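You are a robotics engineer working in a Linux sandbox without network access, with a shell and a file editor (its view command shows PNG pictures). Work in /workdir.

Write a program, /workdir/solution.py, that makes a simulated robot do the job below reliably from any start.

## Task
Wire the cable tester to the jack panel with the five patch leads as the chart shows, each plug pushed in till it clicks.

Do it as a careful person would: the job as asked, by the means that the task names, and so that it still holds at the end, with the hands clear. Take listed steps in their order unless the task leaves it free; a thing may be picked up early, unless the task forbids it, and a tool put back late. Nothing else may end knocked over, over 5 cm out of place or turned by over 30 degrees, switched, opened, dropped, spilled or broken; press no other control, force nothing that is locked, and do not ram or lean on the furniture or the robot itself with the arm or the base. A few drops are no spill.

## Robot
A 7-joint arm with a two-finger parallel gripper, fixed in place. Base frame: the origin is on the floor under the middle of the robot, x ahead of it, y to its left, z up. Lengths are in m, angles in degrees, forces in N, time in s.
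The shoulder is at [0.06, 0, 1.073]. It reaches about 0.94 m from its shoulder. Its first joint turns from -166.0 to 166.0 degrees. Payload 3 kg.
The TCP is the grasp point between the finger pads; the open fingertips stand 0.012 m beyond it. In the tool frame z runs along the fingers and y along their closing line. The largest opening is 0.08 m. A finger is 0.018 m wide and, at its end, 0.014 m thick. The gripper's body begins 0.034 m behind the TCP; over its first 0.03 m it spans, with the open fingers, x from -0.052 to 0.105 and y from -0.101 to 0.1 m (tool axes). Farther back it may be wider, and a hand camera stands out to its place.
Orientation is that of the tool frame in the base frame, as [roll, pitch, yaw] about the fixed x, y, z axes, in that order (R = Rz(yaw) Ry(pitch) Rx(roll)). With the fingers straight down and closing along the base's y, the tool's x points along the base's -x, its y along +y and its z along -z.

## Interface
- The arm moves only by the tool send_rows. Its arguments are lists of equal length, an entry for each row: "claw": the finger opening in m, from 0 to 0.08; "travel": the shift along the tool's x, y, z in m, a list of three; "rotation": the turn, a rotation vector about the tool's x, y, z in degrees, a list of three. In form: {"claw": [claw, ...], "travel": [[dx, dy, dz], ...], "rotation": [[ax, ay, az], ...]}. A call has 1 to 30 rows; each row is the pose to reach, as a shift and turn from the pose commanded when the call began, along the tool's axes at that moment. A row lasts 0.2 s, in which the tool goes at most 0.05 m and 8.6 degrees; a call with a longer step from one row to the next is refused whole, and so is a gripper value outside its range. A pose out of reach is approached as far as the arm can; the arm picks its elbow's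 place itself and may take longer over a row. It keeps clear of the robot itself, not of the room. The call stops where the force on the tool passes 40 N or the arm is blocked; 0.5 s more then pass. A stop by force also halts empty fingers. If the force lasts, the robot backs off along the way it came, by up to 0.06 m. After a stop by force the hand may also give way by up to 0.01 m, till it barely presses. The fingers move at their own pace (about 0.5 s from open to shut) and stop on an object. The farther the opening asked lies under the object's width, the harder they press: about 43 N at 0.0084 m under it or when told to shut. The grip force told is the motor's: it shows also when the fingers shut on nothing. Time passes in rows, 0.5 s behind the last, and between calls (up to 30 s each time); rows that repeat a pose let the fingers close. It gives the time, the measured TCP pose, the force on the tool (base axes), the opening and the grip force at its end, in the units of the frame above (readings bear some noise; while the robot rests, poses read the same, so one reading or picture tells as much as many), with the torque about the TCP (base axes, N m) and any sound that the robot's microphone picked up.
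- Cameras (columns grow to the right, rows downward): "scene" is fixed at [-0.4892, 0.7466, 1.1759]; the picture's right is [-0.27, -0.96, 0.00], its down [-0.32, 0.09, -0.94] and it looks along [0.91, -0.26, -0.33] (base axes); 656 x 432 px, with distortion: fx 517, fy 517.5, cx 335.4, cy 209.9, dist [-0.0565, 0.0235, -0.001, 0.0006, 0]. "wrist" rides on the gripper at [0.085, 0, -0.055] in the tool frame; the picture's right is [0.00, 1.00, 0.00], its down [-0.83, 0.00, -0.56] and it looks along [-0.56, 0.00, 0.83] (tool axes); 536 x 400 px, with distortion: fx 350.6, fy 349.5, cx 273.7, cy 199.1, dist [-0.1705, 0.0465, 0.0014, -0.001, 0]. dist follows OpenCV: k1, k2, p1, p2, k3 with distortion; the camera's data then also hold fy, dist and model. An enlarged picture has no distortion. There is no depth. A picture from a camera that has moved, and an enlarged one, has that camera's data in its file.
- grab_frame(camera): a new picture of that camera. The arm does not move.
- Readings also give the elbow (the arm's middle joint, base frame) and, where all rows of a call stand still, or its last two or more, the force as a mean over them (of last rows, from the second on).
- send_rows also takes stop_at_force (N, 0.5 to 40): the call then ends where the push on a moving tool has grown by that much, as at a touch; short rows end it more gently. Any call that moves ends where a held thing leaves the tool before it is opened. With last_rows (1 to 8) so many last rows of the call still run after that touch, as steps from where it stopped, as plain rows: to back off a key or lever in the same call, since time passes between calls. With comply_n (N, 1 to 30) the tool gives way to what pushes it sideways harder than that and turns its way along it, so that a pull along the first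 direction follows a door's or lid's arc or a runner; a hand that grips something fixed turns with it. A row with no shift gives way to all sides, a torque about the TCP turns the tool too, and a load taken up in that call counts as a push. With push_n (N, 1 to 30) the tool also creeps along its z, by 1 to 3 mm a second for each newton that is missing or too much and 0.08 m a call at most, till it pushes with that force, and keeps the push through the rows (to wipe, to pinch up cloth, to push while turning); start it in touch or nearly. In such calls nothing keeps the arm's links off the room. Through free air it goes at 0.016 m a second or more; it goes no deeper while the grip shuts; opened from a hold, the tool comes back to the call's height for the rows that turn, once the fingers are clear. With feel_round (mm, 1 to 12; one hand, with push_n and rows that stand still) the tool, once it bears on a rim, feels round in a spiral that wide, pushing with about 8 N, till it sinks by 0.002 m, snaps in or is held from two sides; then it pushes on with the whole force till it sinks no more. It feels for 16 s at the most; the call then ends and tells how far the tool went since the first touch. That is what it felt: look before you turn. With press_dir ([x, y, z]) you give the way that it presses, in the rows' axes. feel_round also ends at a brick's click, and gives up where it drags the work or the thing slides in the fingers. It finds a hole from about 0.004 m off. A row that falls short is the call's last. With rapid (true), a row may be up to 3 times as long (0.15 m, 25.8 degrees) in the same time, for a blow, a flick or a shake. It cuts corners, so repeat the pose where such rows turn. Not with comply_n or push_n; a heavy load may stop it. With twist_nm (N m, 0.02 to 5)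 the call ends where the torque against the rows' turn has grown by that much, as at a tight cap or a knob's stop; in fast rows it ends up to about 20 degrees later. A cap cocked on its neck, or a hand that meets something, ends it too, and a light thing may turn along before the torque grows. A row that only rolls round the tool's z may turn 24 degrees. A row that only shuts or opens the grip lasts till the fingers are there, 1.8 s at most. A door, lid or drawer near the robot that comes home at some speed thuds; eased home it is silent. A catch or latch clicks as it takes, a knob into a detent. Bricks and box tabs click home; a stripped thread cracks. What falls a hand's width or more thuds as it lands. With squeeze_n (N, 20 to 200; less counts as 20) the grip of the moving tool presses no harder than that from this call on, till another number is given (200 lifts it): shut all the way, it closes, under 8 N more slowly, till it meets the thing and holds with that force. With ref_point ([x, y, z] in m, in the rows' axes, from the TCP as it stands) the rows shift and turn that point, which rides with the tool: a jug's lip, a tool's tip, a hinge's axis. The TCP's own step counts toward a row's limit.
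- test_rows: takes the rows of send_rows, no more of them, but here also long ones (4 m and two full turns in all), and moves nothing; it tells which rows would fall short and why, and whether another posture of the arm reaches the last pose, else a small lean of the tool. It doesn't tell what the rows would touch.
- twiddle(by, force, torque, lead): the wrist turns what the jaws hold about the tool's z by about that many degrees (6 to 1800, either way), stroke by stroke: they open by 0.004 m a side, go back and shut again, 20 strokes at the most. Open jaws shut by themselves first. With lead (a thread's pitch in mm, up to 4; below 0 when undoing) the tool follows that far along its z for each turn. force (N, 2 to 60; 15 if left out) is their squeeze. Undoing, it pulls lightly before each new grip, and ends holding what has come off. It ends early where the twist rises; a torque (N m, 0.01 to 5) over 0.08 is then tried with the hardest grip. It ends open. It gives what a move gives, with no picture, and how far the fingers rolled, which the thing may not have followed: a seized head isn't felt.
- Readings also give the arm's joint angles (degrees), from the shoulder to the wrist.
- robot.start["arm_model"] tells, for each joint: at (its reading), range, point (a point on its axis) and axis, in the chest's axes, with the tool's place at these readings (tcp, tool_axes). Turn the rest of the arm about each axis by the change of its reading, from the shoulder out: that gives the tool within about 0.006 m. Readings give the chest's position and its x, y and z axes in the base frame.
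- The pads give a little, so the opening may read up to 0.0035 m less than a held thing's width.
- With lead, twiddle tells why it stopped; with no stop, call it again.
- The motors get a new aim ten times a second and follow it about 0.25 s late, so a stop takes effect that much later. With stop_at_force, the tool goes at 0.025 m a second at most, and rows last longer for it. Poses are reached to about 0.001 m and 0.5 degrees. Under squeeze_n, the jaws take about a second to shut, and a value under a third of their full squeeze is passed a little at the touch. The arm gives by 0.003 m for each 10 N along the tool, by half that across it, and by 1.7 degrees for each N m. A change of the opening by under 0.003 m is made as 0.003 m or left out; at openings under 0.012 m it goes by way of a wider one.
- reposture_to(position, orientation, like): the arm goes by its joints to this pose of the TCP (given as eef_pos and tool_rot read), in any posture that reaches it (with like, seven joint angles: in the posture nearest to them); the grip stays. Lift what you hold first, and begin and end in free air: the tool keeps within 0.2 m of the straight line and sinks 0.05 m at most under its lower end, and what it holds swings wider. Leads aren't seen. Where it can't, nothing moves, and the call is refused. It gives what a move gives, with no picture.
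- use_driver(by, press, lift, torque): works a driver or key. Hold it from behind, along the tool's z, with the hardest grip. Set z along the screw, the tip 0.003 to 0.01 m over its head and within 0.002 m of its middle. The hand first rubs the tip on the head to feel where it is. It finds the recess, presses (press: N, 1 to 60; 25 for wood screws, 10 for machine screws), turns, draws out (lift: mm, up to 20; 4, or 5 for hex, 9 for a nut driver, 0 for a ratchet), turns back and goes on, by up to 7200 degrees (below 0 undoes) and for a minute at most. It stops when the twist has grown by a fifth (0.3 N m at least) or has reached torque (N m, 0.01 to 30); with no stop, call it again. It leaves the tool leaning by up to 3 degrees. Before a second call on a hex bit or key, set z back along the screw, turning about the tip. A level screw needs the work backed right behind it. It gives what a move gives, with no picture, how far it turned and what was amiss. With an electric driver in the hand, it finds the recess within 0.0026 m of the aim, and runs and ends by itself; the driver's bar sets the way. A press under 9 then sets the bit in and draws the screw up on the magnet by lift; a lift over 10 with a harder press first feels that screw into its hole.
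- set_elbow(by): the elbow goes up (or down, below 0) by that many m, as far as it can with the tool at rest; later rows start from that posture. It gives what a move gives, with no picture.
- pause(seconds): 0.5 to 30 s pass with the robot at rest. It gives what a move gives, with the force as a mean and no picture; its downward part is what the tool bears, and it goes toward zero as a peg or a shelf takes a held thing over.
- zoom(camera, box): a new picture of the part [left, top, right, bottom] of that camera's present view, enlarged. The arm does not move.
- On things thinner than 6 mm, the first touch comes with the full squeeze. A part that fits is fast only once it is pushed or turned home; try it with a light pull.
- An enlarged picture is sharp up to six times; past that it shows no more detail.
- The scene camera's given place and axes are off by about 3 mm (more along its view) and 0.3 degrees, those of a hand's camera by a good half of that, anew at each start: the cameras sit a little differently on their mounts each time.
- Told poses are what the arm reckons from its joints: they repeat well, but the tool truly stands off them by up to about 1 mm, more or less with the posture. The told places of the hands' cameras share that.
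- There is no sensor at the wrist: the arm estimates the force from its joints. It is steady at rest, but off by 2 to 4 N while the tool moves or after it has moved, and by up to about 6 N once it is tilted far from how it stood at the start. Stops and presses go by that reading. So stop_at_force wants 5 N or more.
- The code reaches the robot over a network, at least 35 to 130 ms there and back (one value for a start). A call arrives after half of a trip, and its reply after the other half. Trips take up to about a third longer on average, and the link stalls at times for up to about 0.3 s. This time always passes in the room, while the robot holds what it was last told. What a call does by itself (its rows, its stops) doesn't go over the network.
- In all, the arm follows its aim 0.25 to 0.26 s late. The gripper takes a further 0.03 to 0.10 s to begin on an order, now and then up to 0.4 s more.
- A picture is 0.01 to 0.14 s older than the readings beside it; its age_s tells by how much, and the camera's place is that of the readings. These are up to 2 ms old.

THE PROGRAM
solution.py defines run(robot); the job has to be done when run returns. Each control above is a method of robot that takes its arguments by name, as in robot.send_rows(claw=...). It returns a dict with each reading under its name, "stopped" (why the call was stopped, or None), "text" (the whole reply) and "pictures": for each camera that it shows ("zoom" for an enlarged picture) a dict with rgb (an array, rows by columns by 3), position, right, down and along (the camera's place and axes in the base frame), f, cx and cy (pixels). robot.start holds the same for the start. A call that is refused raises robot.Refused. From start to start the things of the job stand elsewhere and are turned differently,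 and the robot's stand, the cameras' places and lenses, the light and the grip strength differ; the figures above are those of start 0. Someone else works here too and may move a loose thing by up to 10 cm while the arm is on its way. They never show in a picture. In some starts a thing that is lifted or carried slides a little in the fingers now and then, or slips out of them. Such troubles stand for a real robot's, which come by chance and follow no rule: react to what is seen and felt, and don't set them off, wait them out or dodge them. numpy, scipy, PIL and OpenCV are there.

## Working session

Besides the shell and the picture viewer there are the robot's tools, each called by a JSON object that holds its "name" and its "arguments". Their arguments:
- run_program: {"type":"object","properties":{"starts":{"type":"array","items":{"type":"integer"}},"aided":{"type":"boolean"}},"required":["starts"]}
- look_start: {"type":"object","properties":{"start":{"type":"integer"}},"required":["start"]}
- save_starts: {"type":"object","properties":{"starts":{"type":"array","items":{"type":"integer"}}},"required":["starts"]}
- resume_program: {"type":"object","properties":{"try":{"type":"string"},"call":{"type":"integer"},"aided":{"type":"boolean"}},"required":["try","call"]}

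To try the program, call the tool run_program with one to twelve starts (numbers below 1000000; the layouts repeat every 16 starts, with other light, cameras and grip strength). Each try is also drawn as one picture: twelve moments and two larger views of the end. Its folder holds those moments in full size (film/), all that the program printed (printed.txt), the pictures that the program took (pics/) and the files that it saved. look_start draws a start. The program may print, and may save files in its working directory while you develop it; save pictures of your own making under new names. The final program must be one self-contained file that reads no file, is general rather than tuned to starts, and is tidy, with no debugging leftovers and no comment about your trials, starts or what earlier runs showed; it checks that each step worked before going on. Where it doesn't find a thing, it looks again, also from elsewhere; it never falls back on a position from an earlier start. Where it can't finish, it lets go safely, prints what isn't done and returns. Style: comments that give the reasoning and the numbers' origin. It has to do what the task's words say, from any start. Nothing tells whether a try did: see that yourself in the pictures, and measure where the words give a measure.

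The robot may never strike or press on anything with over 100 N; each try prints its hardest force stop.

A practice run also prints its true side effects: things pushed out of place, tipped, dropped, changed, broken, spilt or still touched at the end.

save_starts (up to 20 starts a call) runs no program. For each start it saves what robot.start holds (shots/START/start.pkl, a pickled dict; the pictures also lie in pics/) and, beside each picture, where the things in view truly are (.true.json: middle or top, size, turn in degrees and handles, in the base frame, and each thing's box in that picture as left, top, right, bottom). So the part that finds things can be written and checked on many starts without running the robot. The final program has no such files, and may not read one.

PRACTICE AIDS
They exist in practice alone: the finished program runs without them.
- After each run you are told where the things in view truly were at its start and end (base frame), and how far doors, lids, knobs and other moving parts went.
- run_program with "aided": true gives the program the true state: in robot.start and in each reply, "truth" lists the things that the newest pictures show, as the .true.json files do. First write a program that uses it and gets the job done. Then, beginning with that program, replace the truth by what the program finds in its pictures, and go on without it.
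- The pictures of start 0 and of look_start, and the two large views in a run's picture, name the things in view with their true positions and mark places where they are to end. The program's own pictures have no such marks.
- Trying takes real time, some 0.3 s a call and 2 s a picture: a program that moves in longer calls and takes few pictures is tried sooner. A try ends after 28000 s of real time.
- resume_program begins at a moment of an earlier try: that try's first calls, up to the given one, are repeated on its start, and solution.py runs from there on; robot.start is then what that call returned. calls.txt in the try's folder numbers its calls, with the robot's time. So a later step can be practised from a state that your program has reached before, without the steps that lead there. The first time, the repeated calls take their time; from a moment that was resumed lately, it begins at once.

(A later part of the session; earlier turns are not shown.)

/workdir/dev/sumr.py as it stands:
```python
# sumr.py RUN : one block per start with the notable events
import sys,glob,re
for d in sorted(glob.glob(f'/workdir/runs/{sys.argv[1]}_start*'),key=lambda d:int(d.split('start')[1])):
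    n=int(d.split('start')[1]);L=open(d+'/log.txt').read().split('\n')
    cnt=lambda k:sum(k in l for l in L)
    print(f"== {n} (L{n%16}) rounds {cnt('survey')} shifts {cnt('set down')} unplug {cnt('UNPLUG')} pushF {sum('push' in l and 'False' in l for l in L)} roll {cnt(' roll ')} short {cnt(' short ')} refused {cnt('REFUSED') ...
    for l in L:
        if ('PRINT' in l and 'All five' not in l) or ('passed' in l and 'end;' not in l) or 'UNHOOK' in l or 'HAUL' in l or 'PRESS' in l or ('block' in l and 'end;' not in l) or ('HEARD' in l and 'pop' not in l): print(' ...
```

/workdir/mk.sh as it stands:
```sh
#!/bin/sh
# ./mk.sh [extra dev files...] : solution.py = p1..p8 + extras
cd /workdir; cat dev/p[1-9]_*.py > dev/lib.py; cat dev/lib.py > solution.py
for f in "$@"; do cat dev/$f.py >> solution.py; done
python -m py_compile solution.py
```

```bash
cd /workdir; grep -h "PRINT" runs/02[01258]_start*/log.txt runs/05[169]_start*/log.txt | sed -E 's/^\[[^]]*\] PRINT //; s/(red|yellow|blue|white|grey)/X/g' | cut -c1-90 | sort | uniq -c | sort -rn | head -30; grep -l "slipped" runs/*/log.txt; grep -h "HEARD" runs/02[01258]_start*/log.txt runs/05[169]_start*/log.txt | sed -E 's/^\[[^]]*\]//' | sort | uniq -c;  grep -h "STOPPED" runs/02[01258]_start*/log.txt runs/05[169]_start*/log.txt | sed -E 's/^\[[^]]*\]//; s/[-0-9.]+/#/g' | cut -c1-130 | sort | uniq -c | sort -rn | head -20
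```

```text
    115 Trying again, as no lead is in sight that could be taken.
     61 Trying again, as the X plug is not where it was.
     61 All five leads are wiX as the chart shows.
     51 Trying again, as the fingers did not get down beside the X plug.
     46 Trying again, as the X cord cannot be gripped where it lies.
     33 Trying again, as the fingers missed the X plug.
     27 Trying again, as 0.1013878551524664 is not a number from 0 to 0.08.
     14 Trying again, as the X plug is on its side in the fingers.
     10 Trying again, as the X plug did not click into the tester.
      9 Trying again, as the X plug slipped out of the fingers.
      8 Trying again, as the X plug lies on its side.
      8 Not done: the X lead is not in the tester.
      8 Not done: the X lead is not in the panel.
      7 Trying again, as the X plug is out of reach.
      6 Trying again, as the X plug lay on its side.
      6 Trying again, as the X plug did not click into the panel.
      6 Trying again, as the X plug cannot be gripped where it lies.
      5 Trying again, as the X plug is not straight in the fingers.
      3 Trying again, as the X plug has turned in the fingers.
      3 Trying again, as a finger came down on something beside the X plug.
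      2 Trying again, as the arm fell short of the panel.
      1 Trying again, as the hand has caught on something.
      1 Trying again, as the arm was stopped: stopped in row 4: the force on the tool passed its l
      1 Trying again, as the arm was stopped: stopped in row 1: the arm was blocked (arm near the 
      1 Trying again, as the arm fell short of the tester.
      1 Giving up, as no lead is in sight that could be taken.
runs/020_start9/log.txt
runs/022_start14/log.txt
runs/025_start59/log.txt
runs/025_start60/log.txt
runs/025_start63/log.txt
runs/028_start75/log.txt
runs/028_start76/log.txt
runs/028_start79/log.txt
runs/051_start86/log.txt
     37  HEARD ['heard: pop']
      5  HEARD ['heard: thud']
      2  HEARD ['heard: thud, thud']
     68  STOPPED send_rows ['push_n', 'feel_round', 'press_dir'] stopped in row #: it sank and bears again, or is held from two sides; the
     37  STOPPED send_rows ['stop_at_force'] stopped in row #: the force on the tool changed by as much as was asked; the commanded pose n
     14  STOPPED send_rows [] stopped in row #: the force on the tool passed its limit at # N (the readings are from after the stop); the 
     11  STOPPED reposture_to ['position', 'orientation', 'like'] the force on the tool passed its limit at # N (the readings are from aft
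      7  STOPPED send_rows [] stopped in row #: the held thing left the tool; the commanded pose is now the measured one [#, #, #] [#, #, 
      3  STOPPED send_rows ['push_n', 'feel_round', 'press_dir'] stopped in row #: the force on the tool passed its limit at # N (the read
      1  STOPPED stopped in row #: the held thing left the tool; the commanded pose is now the measured one #, #, #]; elbow: [#, #, #]; jo
      1  STOPPED send_rows [] stopped in row #: the arm was blocked (arm near the robot's body); the commanded pose is now the measured on
      1  STOPPED send_rows ['stop_at_force'] stopped in row #: the force on the tool passed its limit at # N (the readings are from after 
```

```bash
cd /workdir; for f in $(grep -l "slipped" runs/*/log.txt); do echo "== $f"; grep -B4 -A1 "slipped" $f | grep -v "in hand" | cut -c1-210; done | head -90
```

```text
== runs/020_start9/log.txt
[39s #10 c24]  take white 0 25 skew 0  twist -54
[53s #10 c33]   w 0.0137 F 39.2 rise 1.0
[53s #10 c33]  lay panel 1.0 0.28
[53s #10 c34] STOPPED stopped in row 5: the held thing left the tool; the commanded pose is now the measured one .6, 22.7, 15.6]; elbow: [0.1722, 0.236, 1.2689]; joints allow a turn about the tool's z of: [100.
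[54s #10 c34] PRINT Trying again, as the white plug slipped out of the fingers.
[70s #13 c44] survey 3 seated  | r[-92,282]h152 r[-65,331]h152 y[-17,134]h178 y[-14,190]h174 b[-66,-365]h-176 b[-68,-310]h-176 w[-104,-211]h-81 w[-157,-223]h-81 g[-25,-498]h-176 g[-20,-554]h-174
== runs/022_start14/log.txt
[694s #63 c334]  take blue 0 25 skew 0  twist -18
[704s #63 c341]   w 0.0136 F 41.2 dz -0.1 [-93,37,43,140,-123,27,117]
[704s #63 c342] STOPPED send_rows [] stopped in row 6: the held thing left the tool; the commanded pose is now the measured one [-1.6, 1.3, -2.5] [0.406, -0.2954, 0.8602]
[704s #63 c342] HEARD ['heard: thud']
[705s #63 c342] PRINT Trying again, as the blue plug slipped out of the fingers.
[718s #66 c351] survey 3 seated gP gT yP yT wP wT rP rT bT  | b[-106,-281]h-53
== runs/025_start59/log.txt
[939s #73 c435]  take yellow 0 25 skew 0  twist 151 roll -20.0
[949s #73 c443]   w 0.0121 F 37.7 dz 0.8 [4,31,12,128,31,43,-190]
[949s #73 c443]  lay panel 1.0 0.28
[949s #73 c444] STOPPED send_rows [] stopped in row 5: the held thing left the tool; the commanded pose is now the measured one [0.8, 0.7, 0.2] [0.489, 0.1854, 0.8522]
[950s #73 c444] PRINT Trying again, as the yellow plug slipped out of the fingers.
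[967s #76 c454] survey 3 seated wT wP gP gT bT bP rT rP  | y[-153,166]h167 y[-118,19]h-137
== runs/025_start60/log.txt
[1269s #105 c472]  close white sc 0.62 moved [ 1.  -0.2] err [-3.1 -1.6 -2.5] 176 size [0.014, 0.013, 0.051] tilt 90 [0.74, 0.758]
[1269s #105 c472]  take white 0 25 skew 0  twist 94
[1279s #105 c479]   w 0.0136 F 40.5 dz -0.2 [46,17,1,156,68,26,-164]
[1279s #105 c480] STOPPED send_rows [] stopped in row 18: the held thing left the tool; the commanded pose is now the measured one [-0.1, 0.5, -1.8] [0.3323, 0.2866, 0.8756]
[1283s #105 c480] PRINT Trying again, as the white plug slipped out of the fingers.
[1336s #112 c499] survey 7 seated gP gT rP rT bT bP wP  | w[-75,52]h73
== runs/025_start63/log.txt
[810s #71 c377]  close blue sc 0.91 moved [-1.4  0.5] err [-0.4 -0.5 -0.5] -1 size [0.014, 0.013, 0.051] tilt 90 [0.74, 0.753]
[810s #71 c377]  take blue 180 -25 skew 0  twist 188
[825s #71 c384]   w 0.0145 F 31.9 dz 0.3 [10,26,2,136,-6,43,-181]
[827s #71 c385]  set down [-143, -304, -27]
[828s #71 c386] PRINT Trying again, as the blue plug slipped out of the fingers.
[832s #71 c388]   short [3. 4. 3.] 1 [4,14,1,120,-7,70,-190]
== runs/028_start75/log.txt
[704s #66 c336]  take red 0 25 skew 0  twist 48
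[714s #66 c343]   w 0.0135 F 44.1 dz 0.1 [2,43,25,118,28,8,-83]
[714s #66 c343]  lay tester 1.0 0.28
[714s #66 c344] STOPPED send_rows [] stopped in row 4: the held thing left the tool; the commanded pose is now the measured one [0.7, -1.4, -0.1] [0.6104, 0.2764, 0.8401]
[715s #66 c344] PRINT Trying again, as the red plug slipped out of the fingers.
[726s #69 c352] survey 3 seated wT wP gP gT yT yP bT bP  | r[-148,245]h99 r[-19,247]h73
== runs/028_start76/log.txt
[750s #60 c320]  take red 0 25 skew 0  twist 136
[760s #60 c326]   w 0.0137 F 32.4 dz -0.2 [73,27,2,135,24,40,-161]
[760s #60 c326]  lay tester 1.0 0.28
[760s #60 c327] STOPPED send_rows [] stopped in row 4: the held thing left the tool; the commanded pose is now the measured one [0.1, -0.4, 0.6] [0.1447, 0.4179, 0.8347]
[762s #60 c327] PRINT Trying again, as the red plug slipped out of the fingers.
[776s #63 c335] survey 3 seated bT bP gP gT  | r[-145,198]h166 r[-138,254]h166 y[-5,322]h-100 y[-102,399]h-157 w[154,250]h-110 w[7,359]h-164
== runs/028_start79/log.txt
[946s #87 c462]  close yellow sc 0.91 moved [-0.8 -0.7] err [-1.3  0.   0.5] -1 size [0.014, 0.013, 0.051] tilt 90 [0.74, 0.753]
[946s #87 c462]  take yellow 0 25 skew 0  twist 48
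[957s #87 c469]   w 0.0135 F 36.5 dz -0.3 [92,23,-38,155,115,32,-151]
[957s #87 c470] STOPPED send_rows [] stopped in row 5: the held thing left the tool; the commanded pose is now the measured one [-2.1, -0.2, -0.3] [0.2899, 0.2606, 0.8519]
[958s #87 c470] PRINT Trying again, as the yellow plug slipped out of the fingers.
[972s #90 c480] survey 3 seated wP wT gP gT bT bP yP  | r[-119,240]h163 r[-133,186]h169 y[-123,35]h51
== runs/051_start86/log.txt
[480s #38 c214]  close yellow sc 0.85 moved [-0.4 -0.7]
[480s #38 c214]  take yellow 0 0 skew 0  twist 145
[489s #38 c220]   w 0.0137 F 43.4 dz 0.1 [76,28,-7,138,13,15,-155]
[489s #38 c221] STOPPED send_rows [] stopped in row 4: the held thing left the tool; the commanded pose is now the measured one [0.9, 2.0, -0.5] [0.2364, 0.4546, 0.8176]
[491s #38 c221] PRINT Trying again, as the yellow plug slipped out of the fingers.
[506s #41 c230] survey 3 seated wP wT gP gT bT bP  | r[-92,336]h-159 r[-71,284]h-157 y[-59,140]h163 y[-51,213]h159
```

```bash
cd /workdir; python - <<'E'
s=open('dev/p1_geom.py').read()
doc='''"""Wire the cable tester to the jack panel with the five patch leads.

The hand's camera finds the tester, the panel and the chart, and reads the chart.
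The rest goes in rounds, each of which begins with a fresh look over the bench:

1. Take a loose plug by its sides; one that lies badly is first moved to a free place.
2. Lift its lead till it hangs, lay it along the boxes and push the plug in till it clicks.
3. Find the lead's other plug where it has landed, and push that into the other box.

Every step is checked by the grip, the click or a picture. After a mishap the hand
is cleared, and the next round goes on from what the pictures then show.
Lengths are in m, angles in degrees and forces in N.
"""
'''
if not s.startswith('"""'): open('dev/p1_geom.py','w').write(doc+s)
E
./mk.sh dbg; cp solution.py old/sol_071.py; rm -rf old/dev_ctx12; mkdir old/dev_ctx12; cp dev/p*.py old/dev_ctx12/
```

```text
(no output)
```

{"name": "run_program", "arguments": {"starts": [140,156,172,188,204,220]}}

```text
start 140: the program ran to its end; ended at 1583 s after 757 calls; force stops 1, the hardest at 40 N; side effects: none; picture: runs/071_start140/film.png
truly, at the start (base frame, m): red patch lead middle [0.264, 0.462, 0.743]; red patch plug middle [0.171, 0.367, 0.746], turned 124.0 degrees; red patch plug middle [0.14, 0.413, 0.746], turned 123.0 degrees; yellow patch lead middle [0.37, 0.394, 0.811]; yellow patch plug middle [0.341, 0.312, 0.747], turned 133.0 degrees; yellow patch plug middle [0.303, 0.353, 0.748], turned 133.0 degrees; white patch lead middle [0.396, 0.23, 0.743]; white patch plug middle [0.512, 0.156, 0.746], turned -154.0 degrees; white patch plug middle [0.462, 0.131, 0.746], turned -154.0 degrees; blue patch lead middle [0.724, 0.062, 0.743]; blue patch plug middle [0.657, -0.051, 0.746], turned 141.0 degrees; blue patch plug middle [0.614, -0.016, 0.746], turned 141.0 degrees; grey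 patch lead middle [0.848, -0.069, 0.743]; grey patch plug middle [0.748, -0.158, 0.746], turned 120.0 degrees; grey patch plug middle [0.721, -0.109, 0.746], turned 120.0 degrees
truly, at the end (base frame, m): red patch lead middle [0.443, 0.175, 0.772]; red patch plug middle [0.617, 0.114, 0.785], turned -46.0 degrees; red patch plug middle [0.382, 0.35, 0.785], turned -45.0 degrees; yellow patch lead middle [0.4, 0.225, 0.763]; yellow patch plug middle [0.541, 0.191, 0.785], turned -47.0 degrees; yellow patch plug middle [0.356, 0.375, 0.785], turned -44.0 degrees; white patch lead middle [0.4, 0.168, 0.759]; white patch plug middle [0.407, 0.324, 0.785], turned -44.0 degrees; white patch plug middle [0.516, 0.216, 0.785], turned -46.0 degrees; blue patch lead middle [0.464, 0.124, 0.764]; blue patch plug middle [0.433, 0.299, 0.785], turned -45.0 degrees; blue patch plug middle [0.643, 0.089, 0.785], turned -45.0 degrees; grey patch lead middle [0.43, 0.145, 0.763]; grey patch plug middle [0.567, 0.165, 0.785], turned -45.0 degrees; grey patch plug middle [0.458, 0.274, 0.785], turned -45.0 degrees
Trying again, as the yellow plug lies on its side.
Trying again, as the yellow plug lies on its side.
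Trying again, as the fingers did not get down beside the yellow plug.
Trying again, as the yellow plug lies on its side.
Trying again, as the yellow plug lies on its side.
Trying again, as the yellow plug lies on its side.
All five leads are wired as the chart shows.

start 156: the program ran to its end; ended at 2306 s after 924 calls; force stops 0; side effects: none; picture: runs/071_start156/film.png
truly, at the start (base frame, m): red patch lead middle [0.264, 0.462, 0.743]; red patch plug middle [0.171, 0.367, 0.746], turned 124.0 degrees; red patch plug middle [0.14, 0.413, 0.746], turned 123.0 degrees; yellow patch lead middle [0.37, 0.395, 0.811]; yellow patch plug middle [0.341, 0.312, 0.747], turned 133.0 degrees; yellow patch plug middle [0.303, 0.353, 0.748], turned 133.0 degrees; white patch lead middle [0.396, 0.23, 0.743]; white patch plug middle [0.512, 0.156, 0.746], turned -154.0 degrees; white patch plug middle [0.462, 0.131, 0.746], turned -154.0 degrees; blue patch lead middle [0.724, 0.062, 0.743]; blue patch plug middle [0.657, -0.051, 0.746], turned 141.0 degrees; blue patch plug middle [0.614, -0.015, 0.746], turned 141.0 degrees; grey patch lead middle [0.848, -0.069, 0.743]; grey patch plug middle [0.748, -0.158, 0.746], turned 120.0 degrees; grey patch plug middle [0.721, -0.109, 0.746], turned 120.0 degrees
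truly, at the end (base frame, m): red patch lead middle [0.434, 0.167, 0.765]; red patch plug middle [0.382, 0.35, 0.785], turned -43.0 degrees; red patch plug middle [0.617, 0.114, 0.785], turned -47.0 degrees; yellow patch lead middle [0.398, 0.227, 0.764]; yellow patch plug middle [0.541, 0.191, 0.785], turned -47.0 degrees; yellow patch plug middle [0.356, 0.375, 0.785], turned -44.0 degrees; white patch lead middle [0.395, 0.171, 0.757]; white patch plug middle [0.407, 0.325, 0.785], turned -44.0 degrees; white patch plug middle [0.515, 0.216, 0.785], turned -47.0 degrees; blue patch lead middle [0.465, 0.123, 0.764]; blue patch plug middle [0.433, 0.299, 0.785], turned -44.0 degrees; blue patch plug middle [0.643, 0.089, 0.785], turned -45.0 degrees; grey patch lead middle [0.433, 0.144, 0.763]; grey patch plug middle [0.567, 0.165, 0.785], turned -45.0 degrees; grey patch plug middle [0.458, 0.274, 0.785], turned -45.0 degrees
Trying again, as the fingers did not get down beside the yellow plug.
Trying again, as the fingers missed the yellow plug.
Trying again, as the yellow plug lies on its side.
Trying again, as the yellow plug lies on its side.
Trying again, as the yellow plug lies on its side.
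Trying again, as the yellow plug lies on its side.
Trying again, as the white plug slipped out of the fingers.
All five leads are wired as the chart shows.

start 172: the program ran to its end; ended at 1930 s after 907 calls; force stops 2, the hardest at 40 N; side effects: none; picture: runs/071_start172/film.png
truly, at the start (base frame, m): red patch lead middle [0.264, 0.462, 0.743]; red patch plug middle [0.171, 0.367, 0.746], turned 124.0 degrees; red patch plug middle [0.14, 0.413, 0.746], turned 123.0 degrees; yellow patch lead middle [0.37, 0.394, 0.811]; yellow patch plug middle [0.341, 0.312, 0.747], turned 133.0 degrees; yellow patch plug middle [0.303, 0.353, 0.748], turned 133.0 degrees; white patch lead middle [0.396, 0.23, 0.743]; white patch plug middle [0.512, 0.156, 0.746], turned -154.0 degrees; white patch plug middle [0.462, 0.131, 0.746], turned -154.0 degrees; blue patch lead middle [0.724, 0.062, 0.743]; blue patch plug middle [0.657, -0.051, 0.746], turned 141.0 degrees; blue patch plug middle [0.614, -0.016, 0.746], turned 141.0 degrees; grey patch lead middle [0.848, -0.069, 0.743]; grey patch plug middle [0.748, -0.158, 0.746], turned 120.0 degrees; grey patch plug middle [0.721, -0.109, 0.746], turned 120.0 degrees
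truly, at the end (base frame, m): red patch lead middle [0.434, 0.168, 0.766]; red patch plug middle [0.382, 0.35, 0.785], turned -44.0 degrees; red patch plug middle [0.617, 0.114, 0.785], turned -46.0 degrees; yellow patch lead middle [0.398, 0.225, 0.765]; yellow patch plug middle [0.541, 0.191, 0.785], turned -46.0 degrees; yellow patch plug middle [0.356, 0.375, 0.785], turned -44.0 degrees; white patch lead middle [0.397, 0.17, 0.757]; white patch plug middle [0.407, 0.325, 0.785], turned -45.0 degrees; white patch plug middle [0.516, 0.216, 0.785], turned -45.0 degrees; blue patch lead middle [0.463, 0.123, 0.766]; blue patch plug middle [0.433, 0.299, 0.785], turned -45.0 degrees; blue patch plug middle [0.643, 0.088, 0.785], turned -45.0 degrees; grey patch lead middle [0.431, 0.146, 0.762]; grey patch plug middle [0.567, 0.165, 0.785], turned -45.0 degrees; grey patch plug middle [0.458, 0.274, 0.785], turned -44.0 degrees
Trying again, as the fingers did not get down beside the yellow plug.
Trying again, as the yellow plug lies on its side.
Trying again, as the fingers missed the yellow plug.
Trying again, as the yellow plug is out of reach.
Trying again, as the fingers did not get down beside the yellow plug.
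Trying again, as the yellow plug lies on its side.
Trying again, as the yellow plug lies on its side.
Trying again, as the yellow plug lies on its side.
All five leads are wired as the chart shows.

start 188: the program ran to its end; ended at 1076 s after 470 calls; force stops 0; side effects: none; picture: runs/071_start188/film.png
truly, at the start (base frame, m): red patch lead middle [0.264, 0.462, 0.743]; red patch plug middle [0.171, 0.367, 0.746], turned 124.0 degrees; red patch plug middle [0.14, 0.413, 0.746], turned 123.0 degrees; yellow patch lead middle [0.37, 0.394, 0.811]; yellow patch plug middle [0.341, 0.312, 0.747], turned 133.0 degrees; yellow patch plug middle [0.303, 0.353, 0.748], turned 133.0 degrees; white patch lead middle [0.396, 0.23, 0.743]; white patch plug middle [0.512, 0.156, 0.746], turned -154.0 degrees; white patch plug middle [0.462, 0.131, 0.746], turned -154.0 degrees; blue patch lead middle [0.724, 0.062, 0.743]; blue patch plug middle [0.657, -0.051, 0.746], turned 141.0 degrees; blue patch plug middle [0.614, -0.016, 0.746], turned 141.0 degrees; grey patch lead middle [0.848, -0.069, 0.743]; grey patch plug middle [0.748, -0.158, 0.746], turned 120.0 degrees; grey patch plug middle [0.721, -0.109, 0.746], turned 120.0 degrees
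truly, at the end (base frame, m): red patch lead middle [0.44, 0.172, 0.776]; red patch plug middle [0.617, 0.114, 0.785], turned -46.0 degrees; red patch plug middle [0.382, 0.35, 0.785], turned -44.0 degrees; yellow patch lead middle [0.393, 0.219, 0.774]; yellow patch plug middle [0.541, 0.19, 0.785], turned -46.0 degrees; yellow patch plug middle [0.356, 0.376, 0.785], turned -45.0 degrees; white patch lead middle [0.397, 0.17, 0.758]; white patch plug middle [0.407, 0.325, 0.785], turned -45.0 degrees; white patch plug middle [0.516, 0.216, 0.785], turned -46.0 degrees; blue patch lead middle [0.464, 0.124, 0.763]; blue patch plug middle [0.432, 0.299, 0.785], turned -44.0 degrees; blue patch plug middle [0.643, 0.089, 0.785], turned -46.0 degrees; grey patch lead middle [0.427, 0.131, 0.76]; grey patch plug middle [0.458, 0.274, 0.785], turned -45.0 degrees; grey patch plug middle [0.567, 0.165, 0.785], turned -45.0 degrees
Trying again, as the yellow plug did not click into the tester.
Trying again, as the yellow plug lay on its side.
All five leads are wired as the chart shows.

start 204: the program ran to its end; ended at 1431 s after 669 calls; force stops 0; side effects: none; picture: runs/071_start204/film.png
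truly, at the start (base frame, m): red patch lead middle [0.264, 0.462, 0.743]; red patch plug middle [0.171, 0.367, 0.746], turned 124.0 degrees; red patch plug middle [0.14, 0.413, 0.746], turned 123.0 degrees; yellow patch lead middle [0.37, 0.394, 0.811]; yellow patch plug middle [0.341, 0.312, 0.747], turned 133.0 degrees; yellow patch plug middle [0.303, 0.353, 0.748], turned 133.0 degrees; white patch lead middle [0.396, 0.23, 0.743]; white patch plug middle [0.512, 0.156, 0.746], turned -154.0 degrees; white patch plug middle [0.462, 0.131, 0.746], turned -154.0 degrees; blue patch lead middle [0.724, 0.062, 0.743]; blue patch plug middle [0.657, -0.051, 0.746], turned 141.0 degrees; blue patch plug middle [0.614, -0.016, 0.746], turned 141.0 degrees; grey patch lead middle [0.848, -0.069, 0.743]; grey patch plug middle [0.748, -0.158, 0.746], turned 120.0 degrees; grey patch plug middle [0.721, -0.109, 0.746], turned 120.0 degrees
truly, at the end (base frame, m): red patch lead middle [0.434, 0.168, 0.765]; red patch plug middle [0.382, 0.35, 0.785], turned -45.0 degrees; red patch plug middle [0.617, 0.114, 0.785], turned -47.0 degrees; yellow patch lead middle [0.4, 0.223, 0.764]; yellow patch plug middle [0.541, 0.191, 0.785], turned -47.0 degrees; yellow patch plug middle [0.356, 0.375, 0.785], turned -43.0 degrees; white patch lead middle [0.395, 0.171, 0.757]; white patch plug middle [0.407, 0.325, 0.785], turned -45.0 degrees; white patch plug middle [0.516, 0.216, 0.785], turned -46.0 degrees; blue patch lead middle [0.464, 0.123, 0.764]; blue patch plug middle [0.433, 0.299, 0.785], turned -45.0 degrees; blue patch plug middle [0.643, 0.089, 0.785], turned -45.0 degrees; grey patch lead middle [0.433, 0.144, 0.763]; grey patch plug middle [0.567, 0.165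, 0.785], turned -45.0 degrees; grey patch plug middle [0.458, 0.274, 0.785], turned -45.0 degrees
Trying again, as the fingers did not get down beside the yellow plug.
Trying again, as the yellow plug lies on its side.
Trying again, as the yellow plug lies on its side.
Trying again, as the yellow plug lies on its side.
All five leads are wired as the chart shows.

start 220: the program ran to its end; ended at 4384 s after 2205 calls; force stops 4, the hardest at 48 N; side effects: none; picture: runs/071_start220/film.png
truly, at the start (base frame, m): red patch lead middle [0.264, 0.462, 0.743]; red patch plug middle [0.171, 0.367, 0.746], turned 124.0 degrees; red patch plug middle [0.14, 0.413, 0.746], turned 123.0 degrees; yellow patch lead middle [0.37, 0.394, 0.811]; yellow patch plug middle [0.341, 0.312, 0.747], turned 133.0 degrees; yellow patch plug middle [0.303, 0.353, 0.748], turned 133.0 degrees; white patch lead middle [0.396, 0.23, 0.743]; white patch plug middle [0.512, 0.156, 0.746], turned -154.0 degrees; white patch plug middle [0.462, 0.131, 0.746], turned -154.0 degrees; blue patch lead middle [0.724, 0.062, 0.743]; blue patch plug middle [0.657, -0.051, 0.746], turned 141.0 degrees; blue patch plug middle [0.614, -0.016, 0.746], turned 141.0 degrees; grey patch lead middle [0.848, -0.069, 0.743]; grey patch plug middle [0.748, -0.158, 0.746], turned 120.0 degrees; grey patch plug middle [0.721, -0.109, 0.746], turned 120.0 degrees
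truly, at the end (base frame, m): red patch lead middle [0.434, 0.167, 0.764]; red patch plug middle [0.382, 0.35, 0.785], turned -43.0 degrees; red patch plug middle [0.617, 0.114, 0.785], turned -47.0 degrees; yellow patch lead middle [0.272, 0.354, 0.756]; yellow patch plug middle [0.305, 0.236, 0.748], turned -126.0 degrees; yellow patch plug middle [0.356, 0.375, 0.785], turned -45.0 degrees; white patch lead middle [0.396, 0.171, 0.757]; white patch plug middle [0.407, 0.325, 0.785], turned -45.0 degrees; white patch plug middle [0.516, 0.216, 0.785], turned -46.0 degrees; blue patch lead middle [0.464, 0.123, 0.763]; blue patch plug middle [0.433, 0.299, 0.785], turned -44.0 degrees; blue patch plug middle [0.643, 0.089, 0.785], turned -47.0 degrees; grey patch lead middle [0.434, 0.143, 0.763]; grey patch plug middle [0.566, 0.165, 0.785], turned -47.0 degrees; grey patch plug middle [0.458, 0.273, 0.785], turned -44.0 degrees
Trying again, as the fingers did not get down beside the yellow plug.
Trying again, as the yellow plug lay on its side.
Trying again, as the yellow plug lay on its side.
Trying again, as the fingers did not get down beside the yellow plug.
Trying again, as the yellow plug lay on its side.
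Trying again, as the fingers did not get down beside the yellow plug.
Trying again, as the yellow plug lay on its side.
Trying again, as the yellow plug lay on its side.
Trying again, as the yellow plug lay on its side.
Trying again, as the yellow plug lay on its side.
Trying again, as the yellow plug lay on its side.
Trying again, as the yellow plug lay on its side.
Trying again, as the yellow plug lay on its side.
Trying again, as the yellow plug slipped out of the fingers.
Trying again, as the yellow plug lay on its side.
Trying again, as the yellow plug lay on its side.
Trying again, as the yellow plug lies on its side.
Trying again, as the yellow plug lies on its side.
Trying again, as the yellow plug lies on its side.
Trying again, as the yellow plug lies on its side.
Trying again, as the yellow plug lies on its side.
Trying again, as the yellow plug is out of reach.
Trying again, as the fingers missed the yellow plug.
Trying again, as the fingers did not get down beside the yellow plug.
Trying again, as the yellow plug lies on its side.
Trying again, as the yellow plug is out of reach.
Trying again, as the yellow plug lies on its side.
Trying again, as the yellow plug lies on its side.
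Trying again, as the yellow plug lies on its side.
Trying again, as the yellow plug lies on its side.
Trying again, as the yellow plug is out of reach.
Trying again, as the yellow plug is out of reach.
Trying again, as the yellow plug lies on its side.
Not done: the yellow lead is not in the panel.
```

```bash
cd /workdir; python dev/sumr.py 071 | cut -c1-140; for s in 140 156 172 188 204 220; do echo == $s; python dev/brief.py 071/$s yellow | cut -c1-200; done
```

```text
== 140 (L12) rounds 27 shifts 5 unplug 5 pushF 4 roll 7 short 5 refused 4 [1582s #108 c757] end; real 2061 cpu 237
    [239s #22 c122] PRINT Trying again, as the yellow plug lies on its side.
    [344s #29 c171] PRINT Trying again, as the yellow plug lies on its side.
    [454s #36 c216] PRINT Trying again, as the fingers did not get down beside the yellow plug.
    [572s #44 c282] PRINT Trying again, as the yellow plug lies on its side.
    [680s #51 c336] STOPPED send_rows [] stopped in row 1: the force on the tool passed its limit at 40 N (the readings are from after the s
    [699s #51 c351] PRINT Trying again, as the yellow plug lies on its side.
    [880s #62 c440] PRINT Trying again, as the yellow plug lies on its side.
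== 156 (L12) rounds 29 shifts 5 unplug 6 pushF 4 roll 8 short 12 refused 7 [2306s #165 c924] end; real 3040 cpu 656
    [51s #10 c31] PRINT Trying again, as the fingers did not get down beside the yellow plug.
    [238s #26 c123] PRINT Trying again, as the fingers missed the yellow plug.
    [241s #26 c126] HEARD ['heard: thud']
    [478s #41 c214] PRINT Trying again, as the yellow plug lies on its side.
    [681s #54 c299] PRINT Trying again, as the yellow plug lies on its side.
    [873s #67 c373] PRINT Trying again, as the yellow plug lies on its side.
    [1166s #88 c483] PRINT Trying again, as the yellow plug lies on its side.
    [1791s #130 c696] HEARD ['heard: thud']
    [1793s #130 c696] PRINT Trying again, as the white plug slipped out of the fingers.
== 172 (L12) rounds 31 shifts 6 unplug 6 pushF 6 roll 11 short 19 refused 9 [1930s #127 c907] end; real 2524 cpu 310
    [51s #10 c32] PRINT Trying again, as the fingers did not get down beside the yellow plug.
    [170s #18 c89] STOPPED send_rows ['push_n', 'feel_round', 'press_dir'] stopped in row 3: the force on the tool passed its limit at 40 N 
    [180s #18 c89]   push 30 6 False [23.5 -0.1  2. ] [58,23,5,146,52,-9,-35] the force on the tool passed its limit at 40 N (the 
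    [389s #29 c176] PRINT Trying again, as the yellow plug lies on its side.
    [494s #36 c219] PRINT Trying again, as the fingers missed the yellow plug.
    [497s #36 c222] HEARD ['heard: thud, thud']
    [675s #47 c290] STOPPED send_rows [] stopped in row 1: the force on the tool passed its limit at 40 N (the readings are from after the s
    [686s #47 c301] PRINT Trying again, as the yellow plug is out of reach.
    [771s #51 c354] PRINT Trying again, as the fingers did not get down beside the yellow plug.
    [843s #55 c397] PRINT Trying again, as the yellow plug lies on its side.
    [1022s #66 c484] PRINT Trying again, as the yellow plug lies on its side.
    [1194s #77 c570] PRINT Trying again, as the yellow plug lies on its side.
== 188 (L12) rounds 15 shifts 3 unplug 0 pushF 7 roll 3 short 15 refused 2 [1076s #65 c470] end; real 1538 cpu 133 
    [331s #18 c127] PRINT Trying again, as the yellow plug did not click into the tester.
    [543s #30 c228] PRINT Trying again, as the yellow plug lay on its side.
== 204 (L12) rounds 24 shifts 4 unplug 5 pushF 3 roll 4 short 16 refused 7 [1431s #100 c669] end; real 1948 cpu 235
    [50s #10 c33] PRINT Trying again, as the fingers did not get down beside the yellow plug.
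    [340s #29 c172] PRINT Trying again, as the yellow plug lies on its side.
    [495s #40 c242] PRINT Trying again, as the yellow plug lies on its side.
    [784s #58 c372] PRINT Trying again, as the yellow plug lies on its side.
== 220 (L12) rounds 70 shifts 18 unplug 16 pushF 7 roll 41 short 16 refused 7 [4384s #270 c2205] end; real 5415 cpu 60
    [88s #14 c52] PRINT Trying again, as the fingers did not get down beside the yellow plug.
    [105s #17 c62]  HAUL yellow
    [200s #25 c109]  HAUL yellow
    [304s #30 c166] PRINT Trying again, as the yellow plug lay on its side.
    [387s #34 c204] PRINT Trying again, as the yellow plug lay on its side.
    [820s #62 c415] PRINT Trying again, as the fingers did not get down beside the yellow plug.
    [1062s #78 c532] PRINT Trying again, as the yellow plug lay on its side.
    [1170s #86 c594] PRINT Trying again, as the fingers did not get down beside the yellow plug.
    [1251s #90 c634] PRINT Trying again, as the yellow plug lay on its side.
    [1309s #94 c667] PRINT Trying again, as the yellow plug lay on its side.
    [1388s #98 c709] PRINT Trying again, as the yellow plug lay on its side.
    [1444s #102 c742] PRINT Trying again, as the yellow plug lay on its side.
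    [1571s #110 c810] PRINT Trying again, as the yellow plug lay on its side.
    [1641s #114 c855] PRINT Trying again, as the yellow plug lay on its side.
    [1758s #122 c914] PRINT Trying again, as the yellow plug lay on its side.
    [1904s #126 c970] PRINT Trying again, as the yellow plug slipped out of the fingers.
    [2016s #134 c1036] PRINT Trying again, as the yellow plug lay on its side.
    [2102s #138 c1076] PRINT Trying again, as the yellow plug lay on its side.
    [2258s #146 c1155] PRINT Trying again, as the yellow plug lies on its side.
    [2449s #156 c1244] PRINT Trying again, as the yellow plug lies on its side.
    [2638s #166 c1330] STOPPED send_rows [] stopped in row 1: the force on the tool passed its limit at 40 N (the readings are from after th
    [2650s #166 c1340] STOPPED send_rows [] stopped in row 1: the force on the tool passed its limit at 40 N (the readings are from after th
    [2654s #166 c1342] PRINT Trying again, as the yellow plug lies on its side.
    [2854s #176 c1438] PRINT Trying again, as the yellow plug lies on its side.
    [2995s #183 c1505] PRINT Trying again, as the yellow plug lies on its side.
    [3135s #194 c1571] PRINT Trying again, as the yellow plug is out of reach.
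    [3189s #198 c1604] STOPPED send_rows [] stopped in row 1: the force on the tool passed its limit at 48 N (the readings are from after th
    [3219s #198 c1622] PRINT Trying again, as the fingers missed the yellow plug.
    [3300s #202 c1668] STOPPED send_rows [] stopped in row 1: the force on the tool passed its limit at 40 N (the readings are from after th
    [3311s #202 c1675] PRINT Trying again, as the fingers did not get down beside the yellow plug.
    [3444s #209 c1740] PRINT Trying again, as the yellow plug lies on its side.
    [3537s #216 c1781] PRINT Trying again, as the yellow plug is out of reach.
    [3585s #220 c1804] PRINT Trying again, as the yellow plug lies on its side.
    [3776s #230 c1896] PRINT Trying again, as the yellow plug lies on its side.
    [3967s #240 c1985] PRINT Trying again, as the yellow plug lies on its side.
    [4156s #251 c2087] PRINT Trying again, as the yellow plug lies on its side.
    [4292s #262 c2150] PRINT Trying again, as the yellow plug is out of reach.
    [4325s #266 c2167] PRINT Trying again, as the yellow plug is out of reach.
    [4381s #270 c2203] PRINT Trying again, as the yellow plug lies on its side.
    [4384s #270 c2205] PRINT Not done: the yellow lead is not in the panel.
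== 140
c23  y[-68,37]h178 y[-65,95]h176 > 180,0,0,tw-5 w13.6 sd
c46  y[-65,91]h-178 y[-144,41]h174 > 0,25,-15,tw159 w13.7 LT-1/0.34 pF18.5 pF14.5 pF14.4 pT25.7 short 
c88  yT y[-99,-236]h-109 > 0,0,0,cord,tw-28 w3.1 sd
c110  yT y[-128,-153]h-103 > 0,25,0,tw-73 w18.2 ! lies on its side.
c131  yT y[-127,-153]h-99 > UNPLUG HEARD  LP1 0.28 pT24.6
c159  yP y[-161,-19]h36 > 0,25,0,tw43 w12.5 ! lies on its side. short 
c181  yP y[-161,-20]h36 > UNPLUG HEARD  LT1 0.28 pT22.1
c205  yT y[-146,273]h39 > 0,0,0,cord,tw-12 !fingers did not get down be
c225  yT y[-151,266]h39 > 180,-25,0,cord,tw181 w2.9 sd
c250  yT y[-163,294]h45 > 0,25,0,tw5 w12.3 0,25,0,tw5,roll,20.0 w12.0 0,25,0,tw4,roll,-20.0 w13.0 ! lies on its side.
c291  yT y[-166,288]h47 > UNPLUG HEARD  LP1 0.31 pT23.8
c315  yP y[-182,-59]h43 > 0,25,0,tw60 w12.3 0,25,0,tw60,roll,20.0 w12.0 0,25,0,tw59,roll,-20.0 0,25,0,tw60 w12.3 ! lies on its side.
c361  yP y[-181,-59]h41 > UNPLUG HEARD  LT1 0.31 pT22.9
c385  yT y[-140,267]h38 > 0,0,0,cord,tw0 w3.1 sd
c407  yT y[-162,293]h45 > 0,25,0,tw5 w12.3 0,25,0,tw5,roll,20.0 w12.0 0,25,0,tw4,roll,-20.0 w12.9 ! lies on its side.
c449  yT y[-164,288]h47 > UNPLUG HEARD  LP-1 0.28 pT22.9 short 
c472  yP y[-125,-486]h-105 > 0,25,0,tw-47 w18.1 0,25,0,tw-47,roll,20.0 w13.9 pF20.4 pT23.9
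== 156
c22  y[-65,94]h176 y[-68,39]h178 > 180,-25,0,tw-5 !fingers did not get down be
c41  y[-67,38]h178 y[-64,93]h-178 > 180,0,15,tw10 w13.7 sd
c63  y[-133,49]h176 y[-66,94]h174 > 0,25,-30,tw143 w13.7 LT-1/0.34 pT28.6 short 
c92  yT y[-83,-207]h-64 > 0,0,45,tw8 w12.4 sd
c114  yT y[-156,-68]h-81 > 0,0,0,cord,tw-45 !fingers missed . HEARD 
c141  yT > UNPLUG HEARD  LP1 0.28 pT23.9
c179  yP y[-185,-52]h38 > 0,25,0,tw52 w12.4 0,25,0,tw53,roll,20.0 w12.4 0,25,0,tw52,roll,-20.0 short  0,25,0,tw52 w12.4 ! lies on its side. short  short 
c229  yP y[-183,-52]h38 > UNPLUG HEARD  LT1 0.28 pT24.
c262  yT y[-179,229]h41 > 0,25,30,tw41 w12.4 0,25,30,tw41,roll,20.0 w12.1 0,25,30,tw40,roll,-20.0 w12.2 short  short  short  ! lies on its side. short 
c313  yT y[-176,212]h47 > UNPLUG HEARD  LP1 0.31 pT23.8
c351  yP y[-187,-51]h41 > 0,25,0,tw56 w12.4 0,25,0,tw57,roll,20.0 w12.4 ! lies on its side.
c386  yP y[-185,-51]h41 > UNPLUG HEARD  LT1 0.31 pT22.2
c419  yT y[-151,273]h34 > 0,0,0,cord,tw0 w3.2 sd
c450  yT y[-160,306]h43 > 0,25,0,tw1 w12.4 0,25,0,tw2,roll,20.0 w12.2 0,25,0,tw1,roll,-20.0 w12.4 ! lies on its side.
c501  yT y[-163,302]h45 > UNPLUG HEARD  LP-1 0.28 pT24. short 
c539  yP y[-146,-481]h-118 > 0,25,0,tw-57 w17.5 0,25,0,tw-57,roll,20.0 w13.6 pT30.8
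== 172
c23  y[-69,37]h178 y[-62,93]h180 > 180,-25,0,tw-5 short  !fingers did not get down be
c42  y[-66,37]h180 y[-62,93]h180 > 180,0,15,tw10 w13.7 sd
c64  y[-136,47]h176 y[-64,92]h-178 > 0,25,-30,tw143 w13.9 LT-1/0.34 pF25.7 pF23.5 pF24.1 pF24.3 pF23.9 pT30.8 short 
c116  yT y[-59,-232]h-176 > UNPLUG HEARD  LP1 0.28 pT24.3
c140  yP y[-132,-11]h51 > 0,0,0,cord,tw60 w3.8 sd
c163  yP y[-166,15]h45 > 0,25,-30,tw15 short  w12.4 ! lies on its side. short 
c186  yP y[-167,8]h47 > UNPLUG HEARD  LT1 0.28 pT23.5
c208  yT y[-120,270]h71 > 180,-25,0,cord,tw199 !fingers missed . HEARD 
c236  yT > UNPLUG HEARD  LP1 0.31 pT23.1
c264  yP y[-177,-32]h36 > 0,25,0,tw45 short  w12.4 0,25,0,tw46,roll,20.0 short  short  w12.2 0,25,0,tw45,roll,-20.0 short  short  0,25,0,tw45 short  ! is out of reach. short 
c311  yP y[-178,-33]h38 > 0,25,-30,tw13 short  w12.2 0,25,-30,tw13,roll,20.0 short  0,25,-30,tw12,roll,-20.0 short  0,25,-30,tw13 !fingers did not get down be short 
c364  yP y[-159,-43]h28 > 0,25,0,tw41 w12.4 0,25,0,tw41,roll,20.0 w12.2 0,25,0,tw40,roll,-20.0 w12.2 ! lies on its side. short 
c407  yP y[-158,-44]h34 > UNPLUG HEARD  LT1 0.31 pT23.2
c430  yT y[-162,257]h37 > 0,0,0,cord,tw3 w3.2 sd
c452  yT y[-151,296]h41 > 0,25,0,tw-1 w12.2 0,25,0,tw0,roll,20.0 w12.2 0,25,0,tw-2,roll,-20.0 w12.0 ! lies on its side.
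c493  yT y[-152,291]h41 > UNPLUG HEARD  LP-1 0.28 pT23.8
c515  yP y[-89,-458]h-17 > 0,0,0,cord,tw39 w3.2 sd
c537  yP y[-60,-475]h-13 > 0,25,0,tw40 w12.4 0,25,0,tw40,roll,20.0 w12.2 0,25,0,tw40,roll,-20.0 w12.2 ! lies on its side.
c578  yP y[-57,-476]h-13 > UNPLUG HEARD  LP-1 0.31 pT24.8
c602  yP y[-126,-486]h-88 > 0,25,0,tw-34 w17.2 0,25,0,tw-34,roll,20.0 w13.4 pT27.3
== 188
c23  y[-68,37]h178 y[-66,93]h176 > 180,-25,0,tw-5 w13.5 short  sd short  short  short  short  short  short 
c47  y[-66,93]h176 y[-110,49]h167 > 180,-25,0,cord,tw-32 w3.0 sd short 
c72  y[-67,92]h176 y[-148,66]h156 > 0,25,0,tw155 w13.9 LT-1/0.34 pF12.3 pF12.6 pF17.7 short  short  short  short  pF17.3 short  pF18.1 pF12. LK-1/0.14 [  0. 270.] 150 sd ! did not click into tester.
c196  y[3,274]h129 y[45,364]h-180 > 0,25,0,tw153 w12.2 0,25,0,tw153,roll,20.0 w12.3 0,25,0,tw153,roll,-20.0 w12.2 ! lay on its side.
c401  y[2,274]h129 y[45,362]h-176 > 0,25,-30,tw72 w13.7 LP-1/0.28 pT21.5
c431  yP y[-92,-462]h-111 > 0,25,15,tw-48 w17.9 0,25,15,tw-48,roll,20.0 w13.5 pT29.6
== 204
c23  y[-67,37]h178 y[-63,92]h-178 > 180,-25,0,tw-5 short  !fingers did not get down be
c43  y[-65,94]h176 y[-67,37]h178 > 180,0,15,tw10 w13.6 sd
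c65  y[-67,91]h-178 y[-143,49]h176 > 0,25,-15,tw156 w13.6 LT-1/0.34 pF19.8 pT26. short 
c95  yT y[-44,-231]h-17 > UNPLUG HEARD  LP1 0.28 pT23.5
c122  yP y[-141,2]h51 > 0,0,0,cord,tw60 w2.8 sd
c144  yP y[-161,34]h39 > 0,25,0,tw38 w12.1 0,25,0,tw38,roll,-20.0 short  short  short  0,25,0,tw38 w12.4 ! lies on its side. short 
c182  yP y[-163,32]h41 > UNPLUG HEARD  LT1 0.28 pT23.8
c206  yT y[-142,274]h34 > 0,25,45,tw41 w13.0 sd
c229  yT y[-161,288]h41 > 0,25,15,tw16 w12.1 ! lies on its side.
c250  yT y[-166,280]h47 > UNPLUG HEARD  LP1 0.31 pT24.4
c287  yP > UNPLUG HEARD  LT1 0.31 pT21.8
c307  yT y[-129,270]h34 > 0,25,45,tw42 w18.3 sd
c330  yT y[-180,240]h45 > 0,25,0,tw7 w12.1 short  short  short  0,25,0,tw8,roll,20.0 short  short  short  w12.1 0,25,0,tw6,roll,-20.0 0,25,0,tw7 w12.1 ! lies on its side. short 
c382  yT y[-180,239]h43 > UNPLUG HEARD  LP-1 0.28 pT23.5
c405  yP y[-99,-480]h-99 > 0,25,0,tw-40 w18.3 0,25,0,tw-40,roll,20.0 w13.9 pF24. pF23.4 pT28.6
== 220
c21  y[-68,39]h178 y[-64,95]h176 > 180,0,0,tw-5 w13.6 sd
c43  y[-65,94]h176 y[-144,42]h176 > 0,25,0,tw174 !fingers did not get down be
c62  y[-74,88]h-156 y[-136,38]h-152 > 0,25,-30,cord,tw-10 w2.8 sd
c87  y[-142,39]h-109 y[-123,209]h176 > 180,0,0,cord,tw59 w2.8 sd
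c109  y[-151,23]h-103 y[-125,206]h171 > 180,0,0,cord,tw-14 w2.8 sd
c133  y[-178,166]h-154 y[-118,207]h178 > 0,25,0,tw180 w12.0 0,25,0,tw179,roll,20.0 w12.0 0,25,0,tw181,roll,-20.0 w12.0 ! lay on its side.
c177  y[-177,167]h-156 y[-118,207]h178 > 0,25,0,tw178 w12.0 0,25,0,tw177,roll,20.0 w12.0 LK1 0.14 [  0. 300.] 195 sd ! lay on its side.
c386  y[35,283]h107 y[63,132]h163 > 0,25,-15,tw68 w12.0 0,25,-15,tw67,roll,-20.0 short  0,25,-15,tw68 !fingers did not get down be
c481  y[43,288]h105 y[64,131]h163 > 0,0,0,tw80 w12.0 sd
c502  y[23,287]h107 y[63,131]h161 > 0,25,-15,tw65 w12.0 0,25,-15,tw65,roll,-20.0 0,25,-15,tw65 w12.0 ! lay on its side.
c542  y[26,287]h107 y[63,130]h161 > 0,0,0,tw82 w12.0 sd
c565  y[6,286]h109 y[63,130]h161 > 0,25,-15,tw68 w12.0 0,25,-15,tw68,roll,-20.0 0,25,-15,tw68 !fingers did not get down be
c604  y[16,289]h112 y[62,131]h165 > 0,25,15,tw101 w12.0 0,25,15,tw101,roll,-20.0 w12.0 LK-1 0.14 [-60. 210.] 165 sd ! lay on its side.
c644  y[-62,212]h163 y[0,314]h90 > 0,25,0,tw57 w12.0 0,25,0,tw57,roll,-20.0 w12.0 ! lay on its side.
c677  y[-60,213]h161 y[1,315]h92 > 0,25,0,tw137 w12.0 0,25,0,tw136,roll,20.0 w12.0 LK1 0.14 [-30. 300.] 195 sd ! lay on its side.
c718  y[-30,295]h-178 y[81,243]h-129 > 0,25,0,tw149 w12.4 0,25,0,tw149,roll,20.0 w12.0 ! lay on its side.
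c750  y[-31,292]h-178 y[82,245]h-131 > 180,25,15,tw38 w12.0 sd
c770  y[-33,295]h-167 y[84,284]h-124 > 0,25,-15,tw198 w12.0 0,25,-15,tw197,roll,20.0 w12.0 0,25,-15,tw198,roll,-20.0 w12.0 LK-1 0.14 [-60. 210.] 165 sd ! lay on its side.
c819  y[-54,211]h154 y[-24,333]h103 > 0,25,0,tw62 w12.4 0,25,0,tw62,roll,20.0 w12.0 0,25,0,tw62,roll,-20.0 w12.0 ! lay on its side.
c865  y[-52,211]h152 y[-22,337]h99 > 0,0,0,tw124 w12.0 sd
c887  y[-71,209]h148 y[-25,336]h92 > 0,25,0,tw122 w12.4 0,25,0,tw121,roll,20.0 w12.4 LK1 0.18 [-30. 330.] 195 sd ! lay on its side.
c925  y[120,280]h-92 y[-27,337]h-167 > 0,25,0,tw-82 w14.4 LP-1/0.28 pF20.4 pF22.6 pF23.7 pF24. pF25. pF31.7 ! slipped out of fingers.
c980  y[-112,-304]h-24 y[-17,-208]h90 > 0,0,0,cord,tw17 w2.8 sd
c1002  y[-131,-304]h-24 y[-167,-162]h107 > 0,25,0,tw19 w12.0 0,25,0,tw20,roll,20.0 w12.0 0,25,0,tw19,roll,-20.0 w12.0 ! lay on its side. short 
c1046  y[-130,-307]h-24 y[-166,-163]h107 > 0,25,0,tw19 w12.0 0,25,0,tw19,roll,20.0 w12.0 LK-1 0.14 [-60. 210.] 165 sd ! lay on its side.
c1085  y[40,262]h135 y[-59,209]h178 > 0,25,15,tw169 w13.6 LP-1/0.31 pF21.5 pT28.8
c1122  yP y[-117,-317]h-23 > 0,25,0,tw20 w12.0 0,25,0,tw21,roll,20.0 w12.0 0,25,0,tw20,roll,-20.0 w12.0 ! lies on its side.
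c1165  yP y[-117,-317]h-23 > UNPLUG HEARD  LP1 0.28 pT23.1
c1187  yP y[-54,36]h111 > UNPLUG HEARD  LT1 0.28 pT24.2
c1209  yT y[-42,274]h103 > 0,25,0,tw72 w12.0 0,25,0,tw72,roll,20.0 w12.0 0,25,0,tw72,roll,-20.0 w12.0 ! lies on its side.
c1254  yT y[-40,274]h99 > UNPLUG HEARD  LP1 0.31 pT23.3
c1282  yP y[-57,32]h109 > UNPLUG HEARD  LT1 0.31 pT23.8
c1306  yT y[-49,295]h109 > 0,25,0,tw77 w12.0 0,25,0,tw77,roll,20.0 w12.0 0,25,0,tw77,roll,-20.0 w12.0 ! lies on its side.
c1352  yT y[-44,296]h107 > UNPLUG HEARD  LP1 0.34 pT23.1
c1380  yP y[-42,48]h111 > UNPLUG HEARD  LT1 0.25 pT23.8
c1403  yT y[-37,260]h96 > 0,25,0,tw68 w12.4 0,25,0,tw69,roll,20.0 w12.0 0,25,0,tw68,roll,-20.0 w12.0 ! lies on its side.
c1448  yT y[-36,260]h94 > UNPLUG HEARD  LP-1 0.25 pT23.5
c1472  yP y[-140,-321]h-47 > 0,25,0,tw-3 w12.4 0,25,0,tw-2,roll,20.0 w12.0 0,25,0,tw-3,roll,-20.0 w12.0 ! lies on its side.
c1515  yP y[-141,-318]h-43 > UNPLUG HEARD  LT-1 0.28 pT23. short 
c1539  yT y[-111,-122]h-39 > 180,-25,0,cord,tw80 w2.8 sd
c1563  yT y[-132,47]h-30 > 0,25,0,tw-35 ! is out of reach.
c1581  yT y[-132,46]h-30 > 0,25,30,tw-5 w12.0 0,25,30,tw-4,roll,20.0 0,25,30,tw-5,roll,-20.0 short  0,25,30,tw-5 !fingers missed . short 
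c1632  yT y[-94,30]h-13 > 0,25,0,tw-15 w12.0 0,25,0,tw-15,roll,20.0 w12.0 0,25,0,tw-16,roll,-20.0 0,25,0,tw-15 !fingers did not get down be short 
c1685  yT y[-103,5]h-41 > UNPLUG HEARD  LP-1 0.22 pT23.5
c1706  yP y[-149,-323]h-41 > 0,25,0,tw4 w12.4 0,25,0,tw5,roll,20.0 w12.0 0,25,0,tw4,roll,-20.0 w12.0 ! lies on its side.
c1750  yP y[-149,-322]h-41 > UNPLUG HEARD  LT-1 0.25 pT23.8 short 
c1774  yT y[-185,-117]h-58 > 0,25,0,tw-37 ! is out of reach. short 
c1791  yT y[-185,-117]h-58 > 0,25,15,tw-17 short  w12.0 ! lies on its side. short 
c1814  yT y[-168,-40]h-56 > UNPLUG HEARD  LP1 0.28 pT23.8
c1838  yP y[-62,30]h111 > UNPLUG HEARD  LT1 0.22 pT23.2
c1861  yT y[-58,257]h103 > 0,25,0,tw75 w12.0 0,25,0,tw75,roll,20.0 w12.0 0,25,0,tw74,roll,-20.0 w12.0 ! lies on its side.
c1906  yT y[-57,258]h101 > UNPLUG HEARD  LP1 0.25 pT24.
c1930  yP y[-70,24]h109 > UNPLUG HEARD  LT1 0.28 pT22.8
c1951  yT y[-52,303]h113 > 0,25,0,tw79 w12.0 0,25,0,tw79,roll,20.0 w12.0 0,25,0,tw78,roll,-20.0 w12.0 ! lies on its side.
c1995  yT y[-47,302]h109 > UNPLUG HEARD  LP-1 0.34 pT22.8
c2019  yP y[-86,-296]h0 > 0,0,0,cord,tw35 w3.2 sd
c2041  yP y[-118,-339]h-9 > 0,25,0,tw35 w12.0 0,25,0,tw36,roll,20.0 w12.0 0,25,0,tw35,roll,-20.0 0,25,0,tw35 short  w12.0 ! lies on its side.
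c2097  yP y[-117,-339]h-13 > UNPLUG HEARD  LT-1 0.31 pT24. short 
c2121  yT y[-150,-87]h-51 > 0,0,0,cord,tw-39 w4.4 sd
c2143  yT y[-152,10]h-54 > 0,25,0,tw-56 ! is out of reach.
c2159  yT y[-152,10]h-54 > 0,25,30,tw-25 short  ! is out of reach.
```

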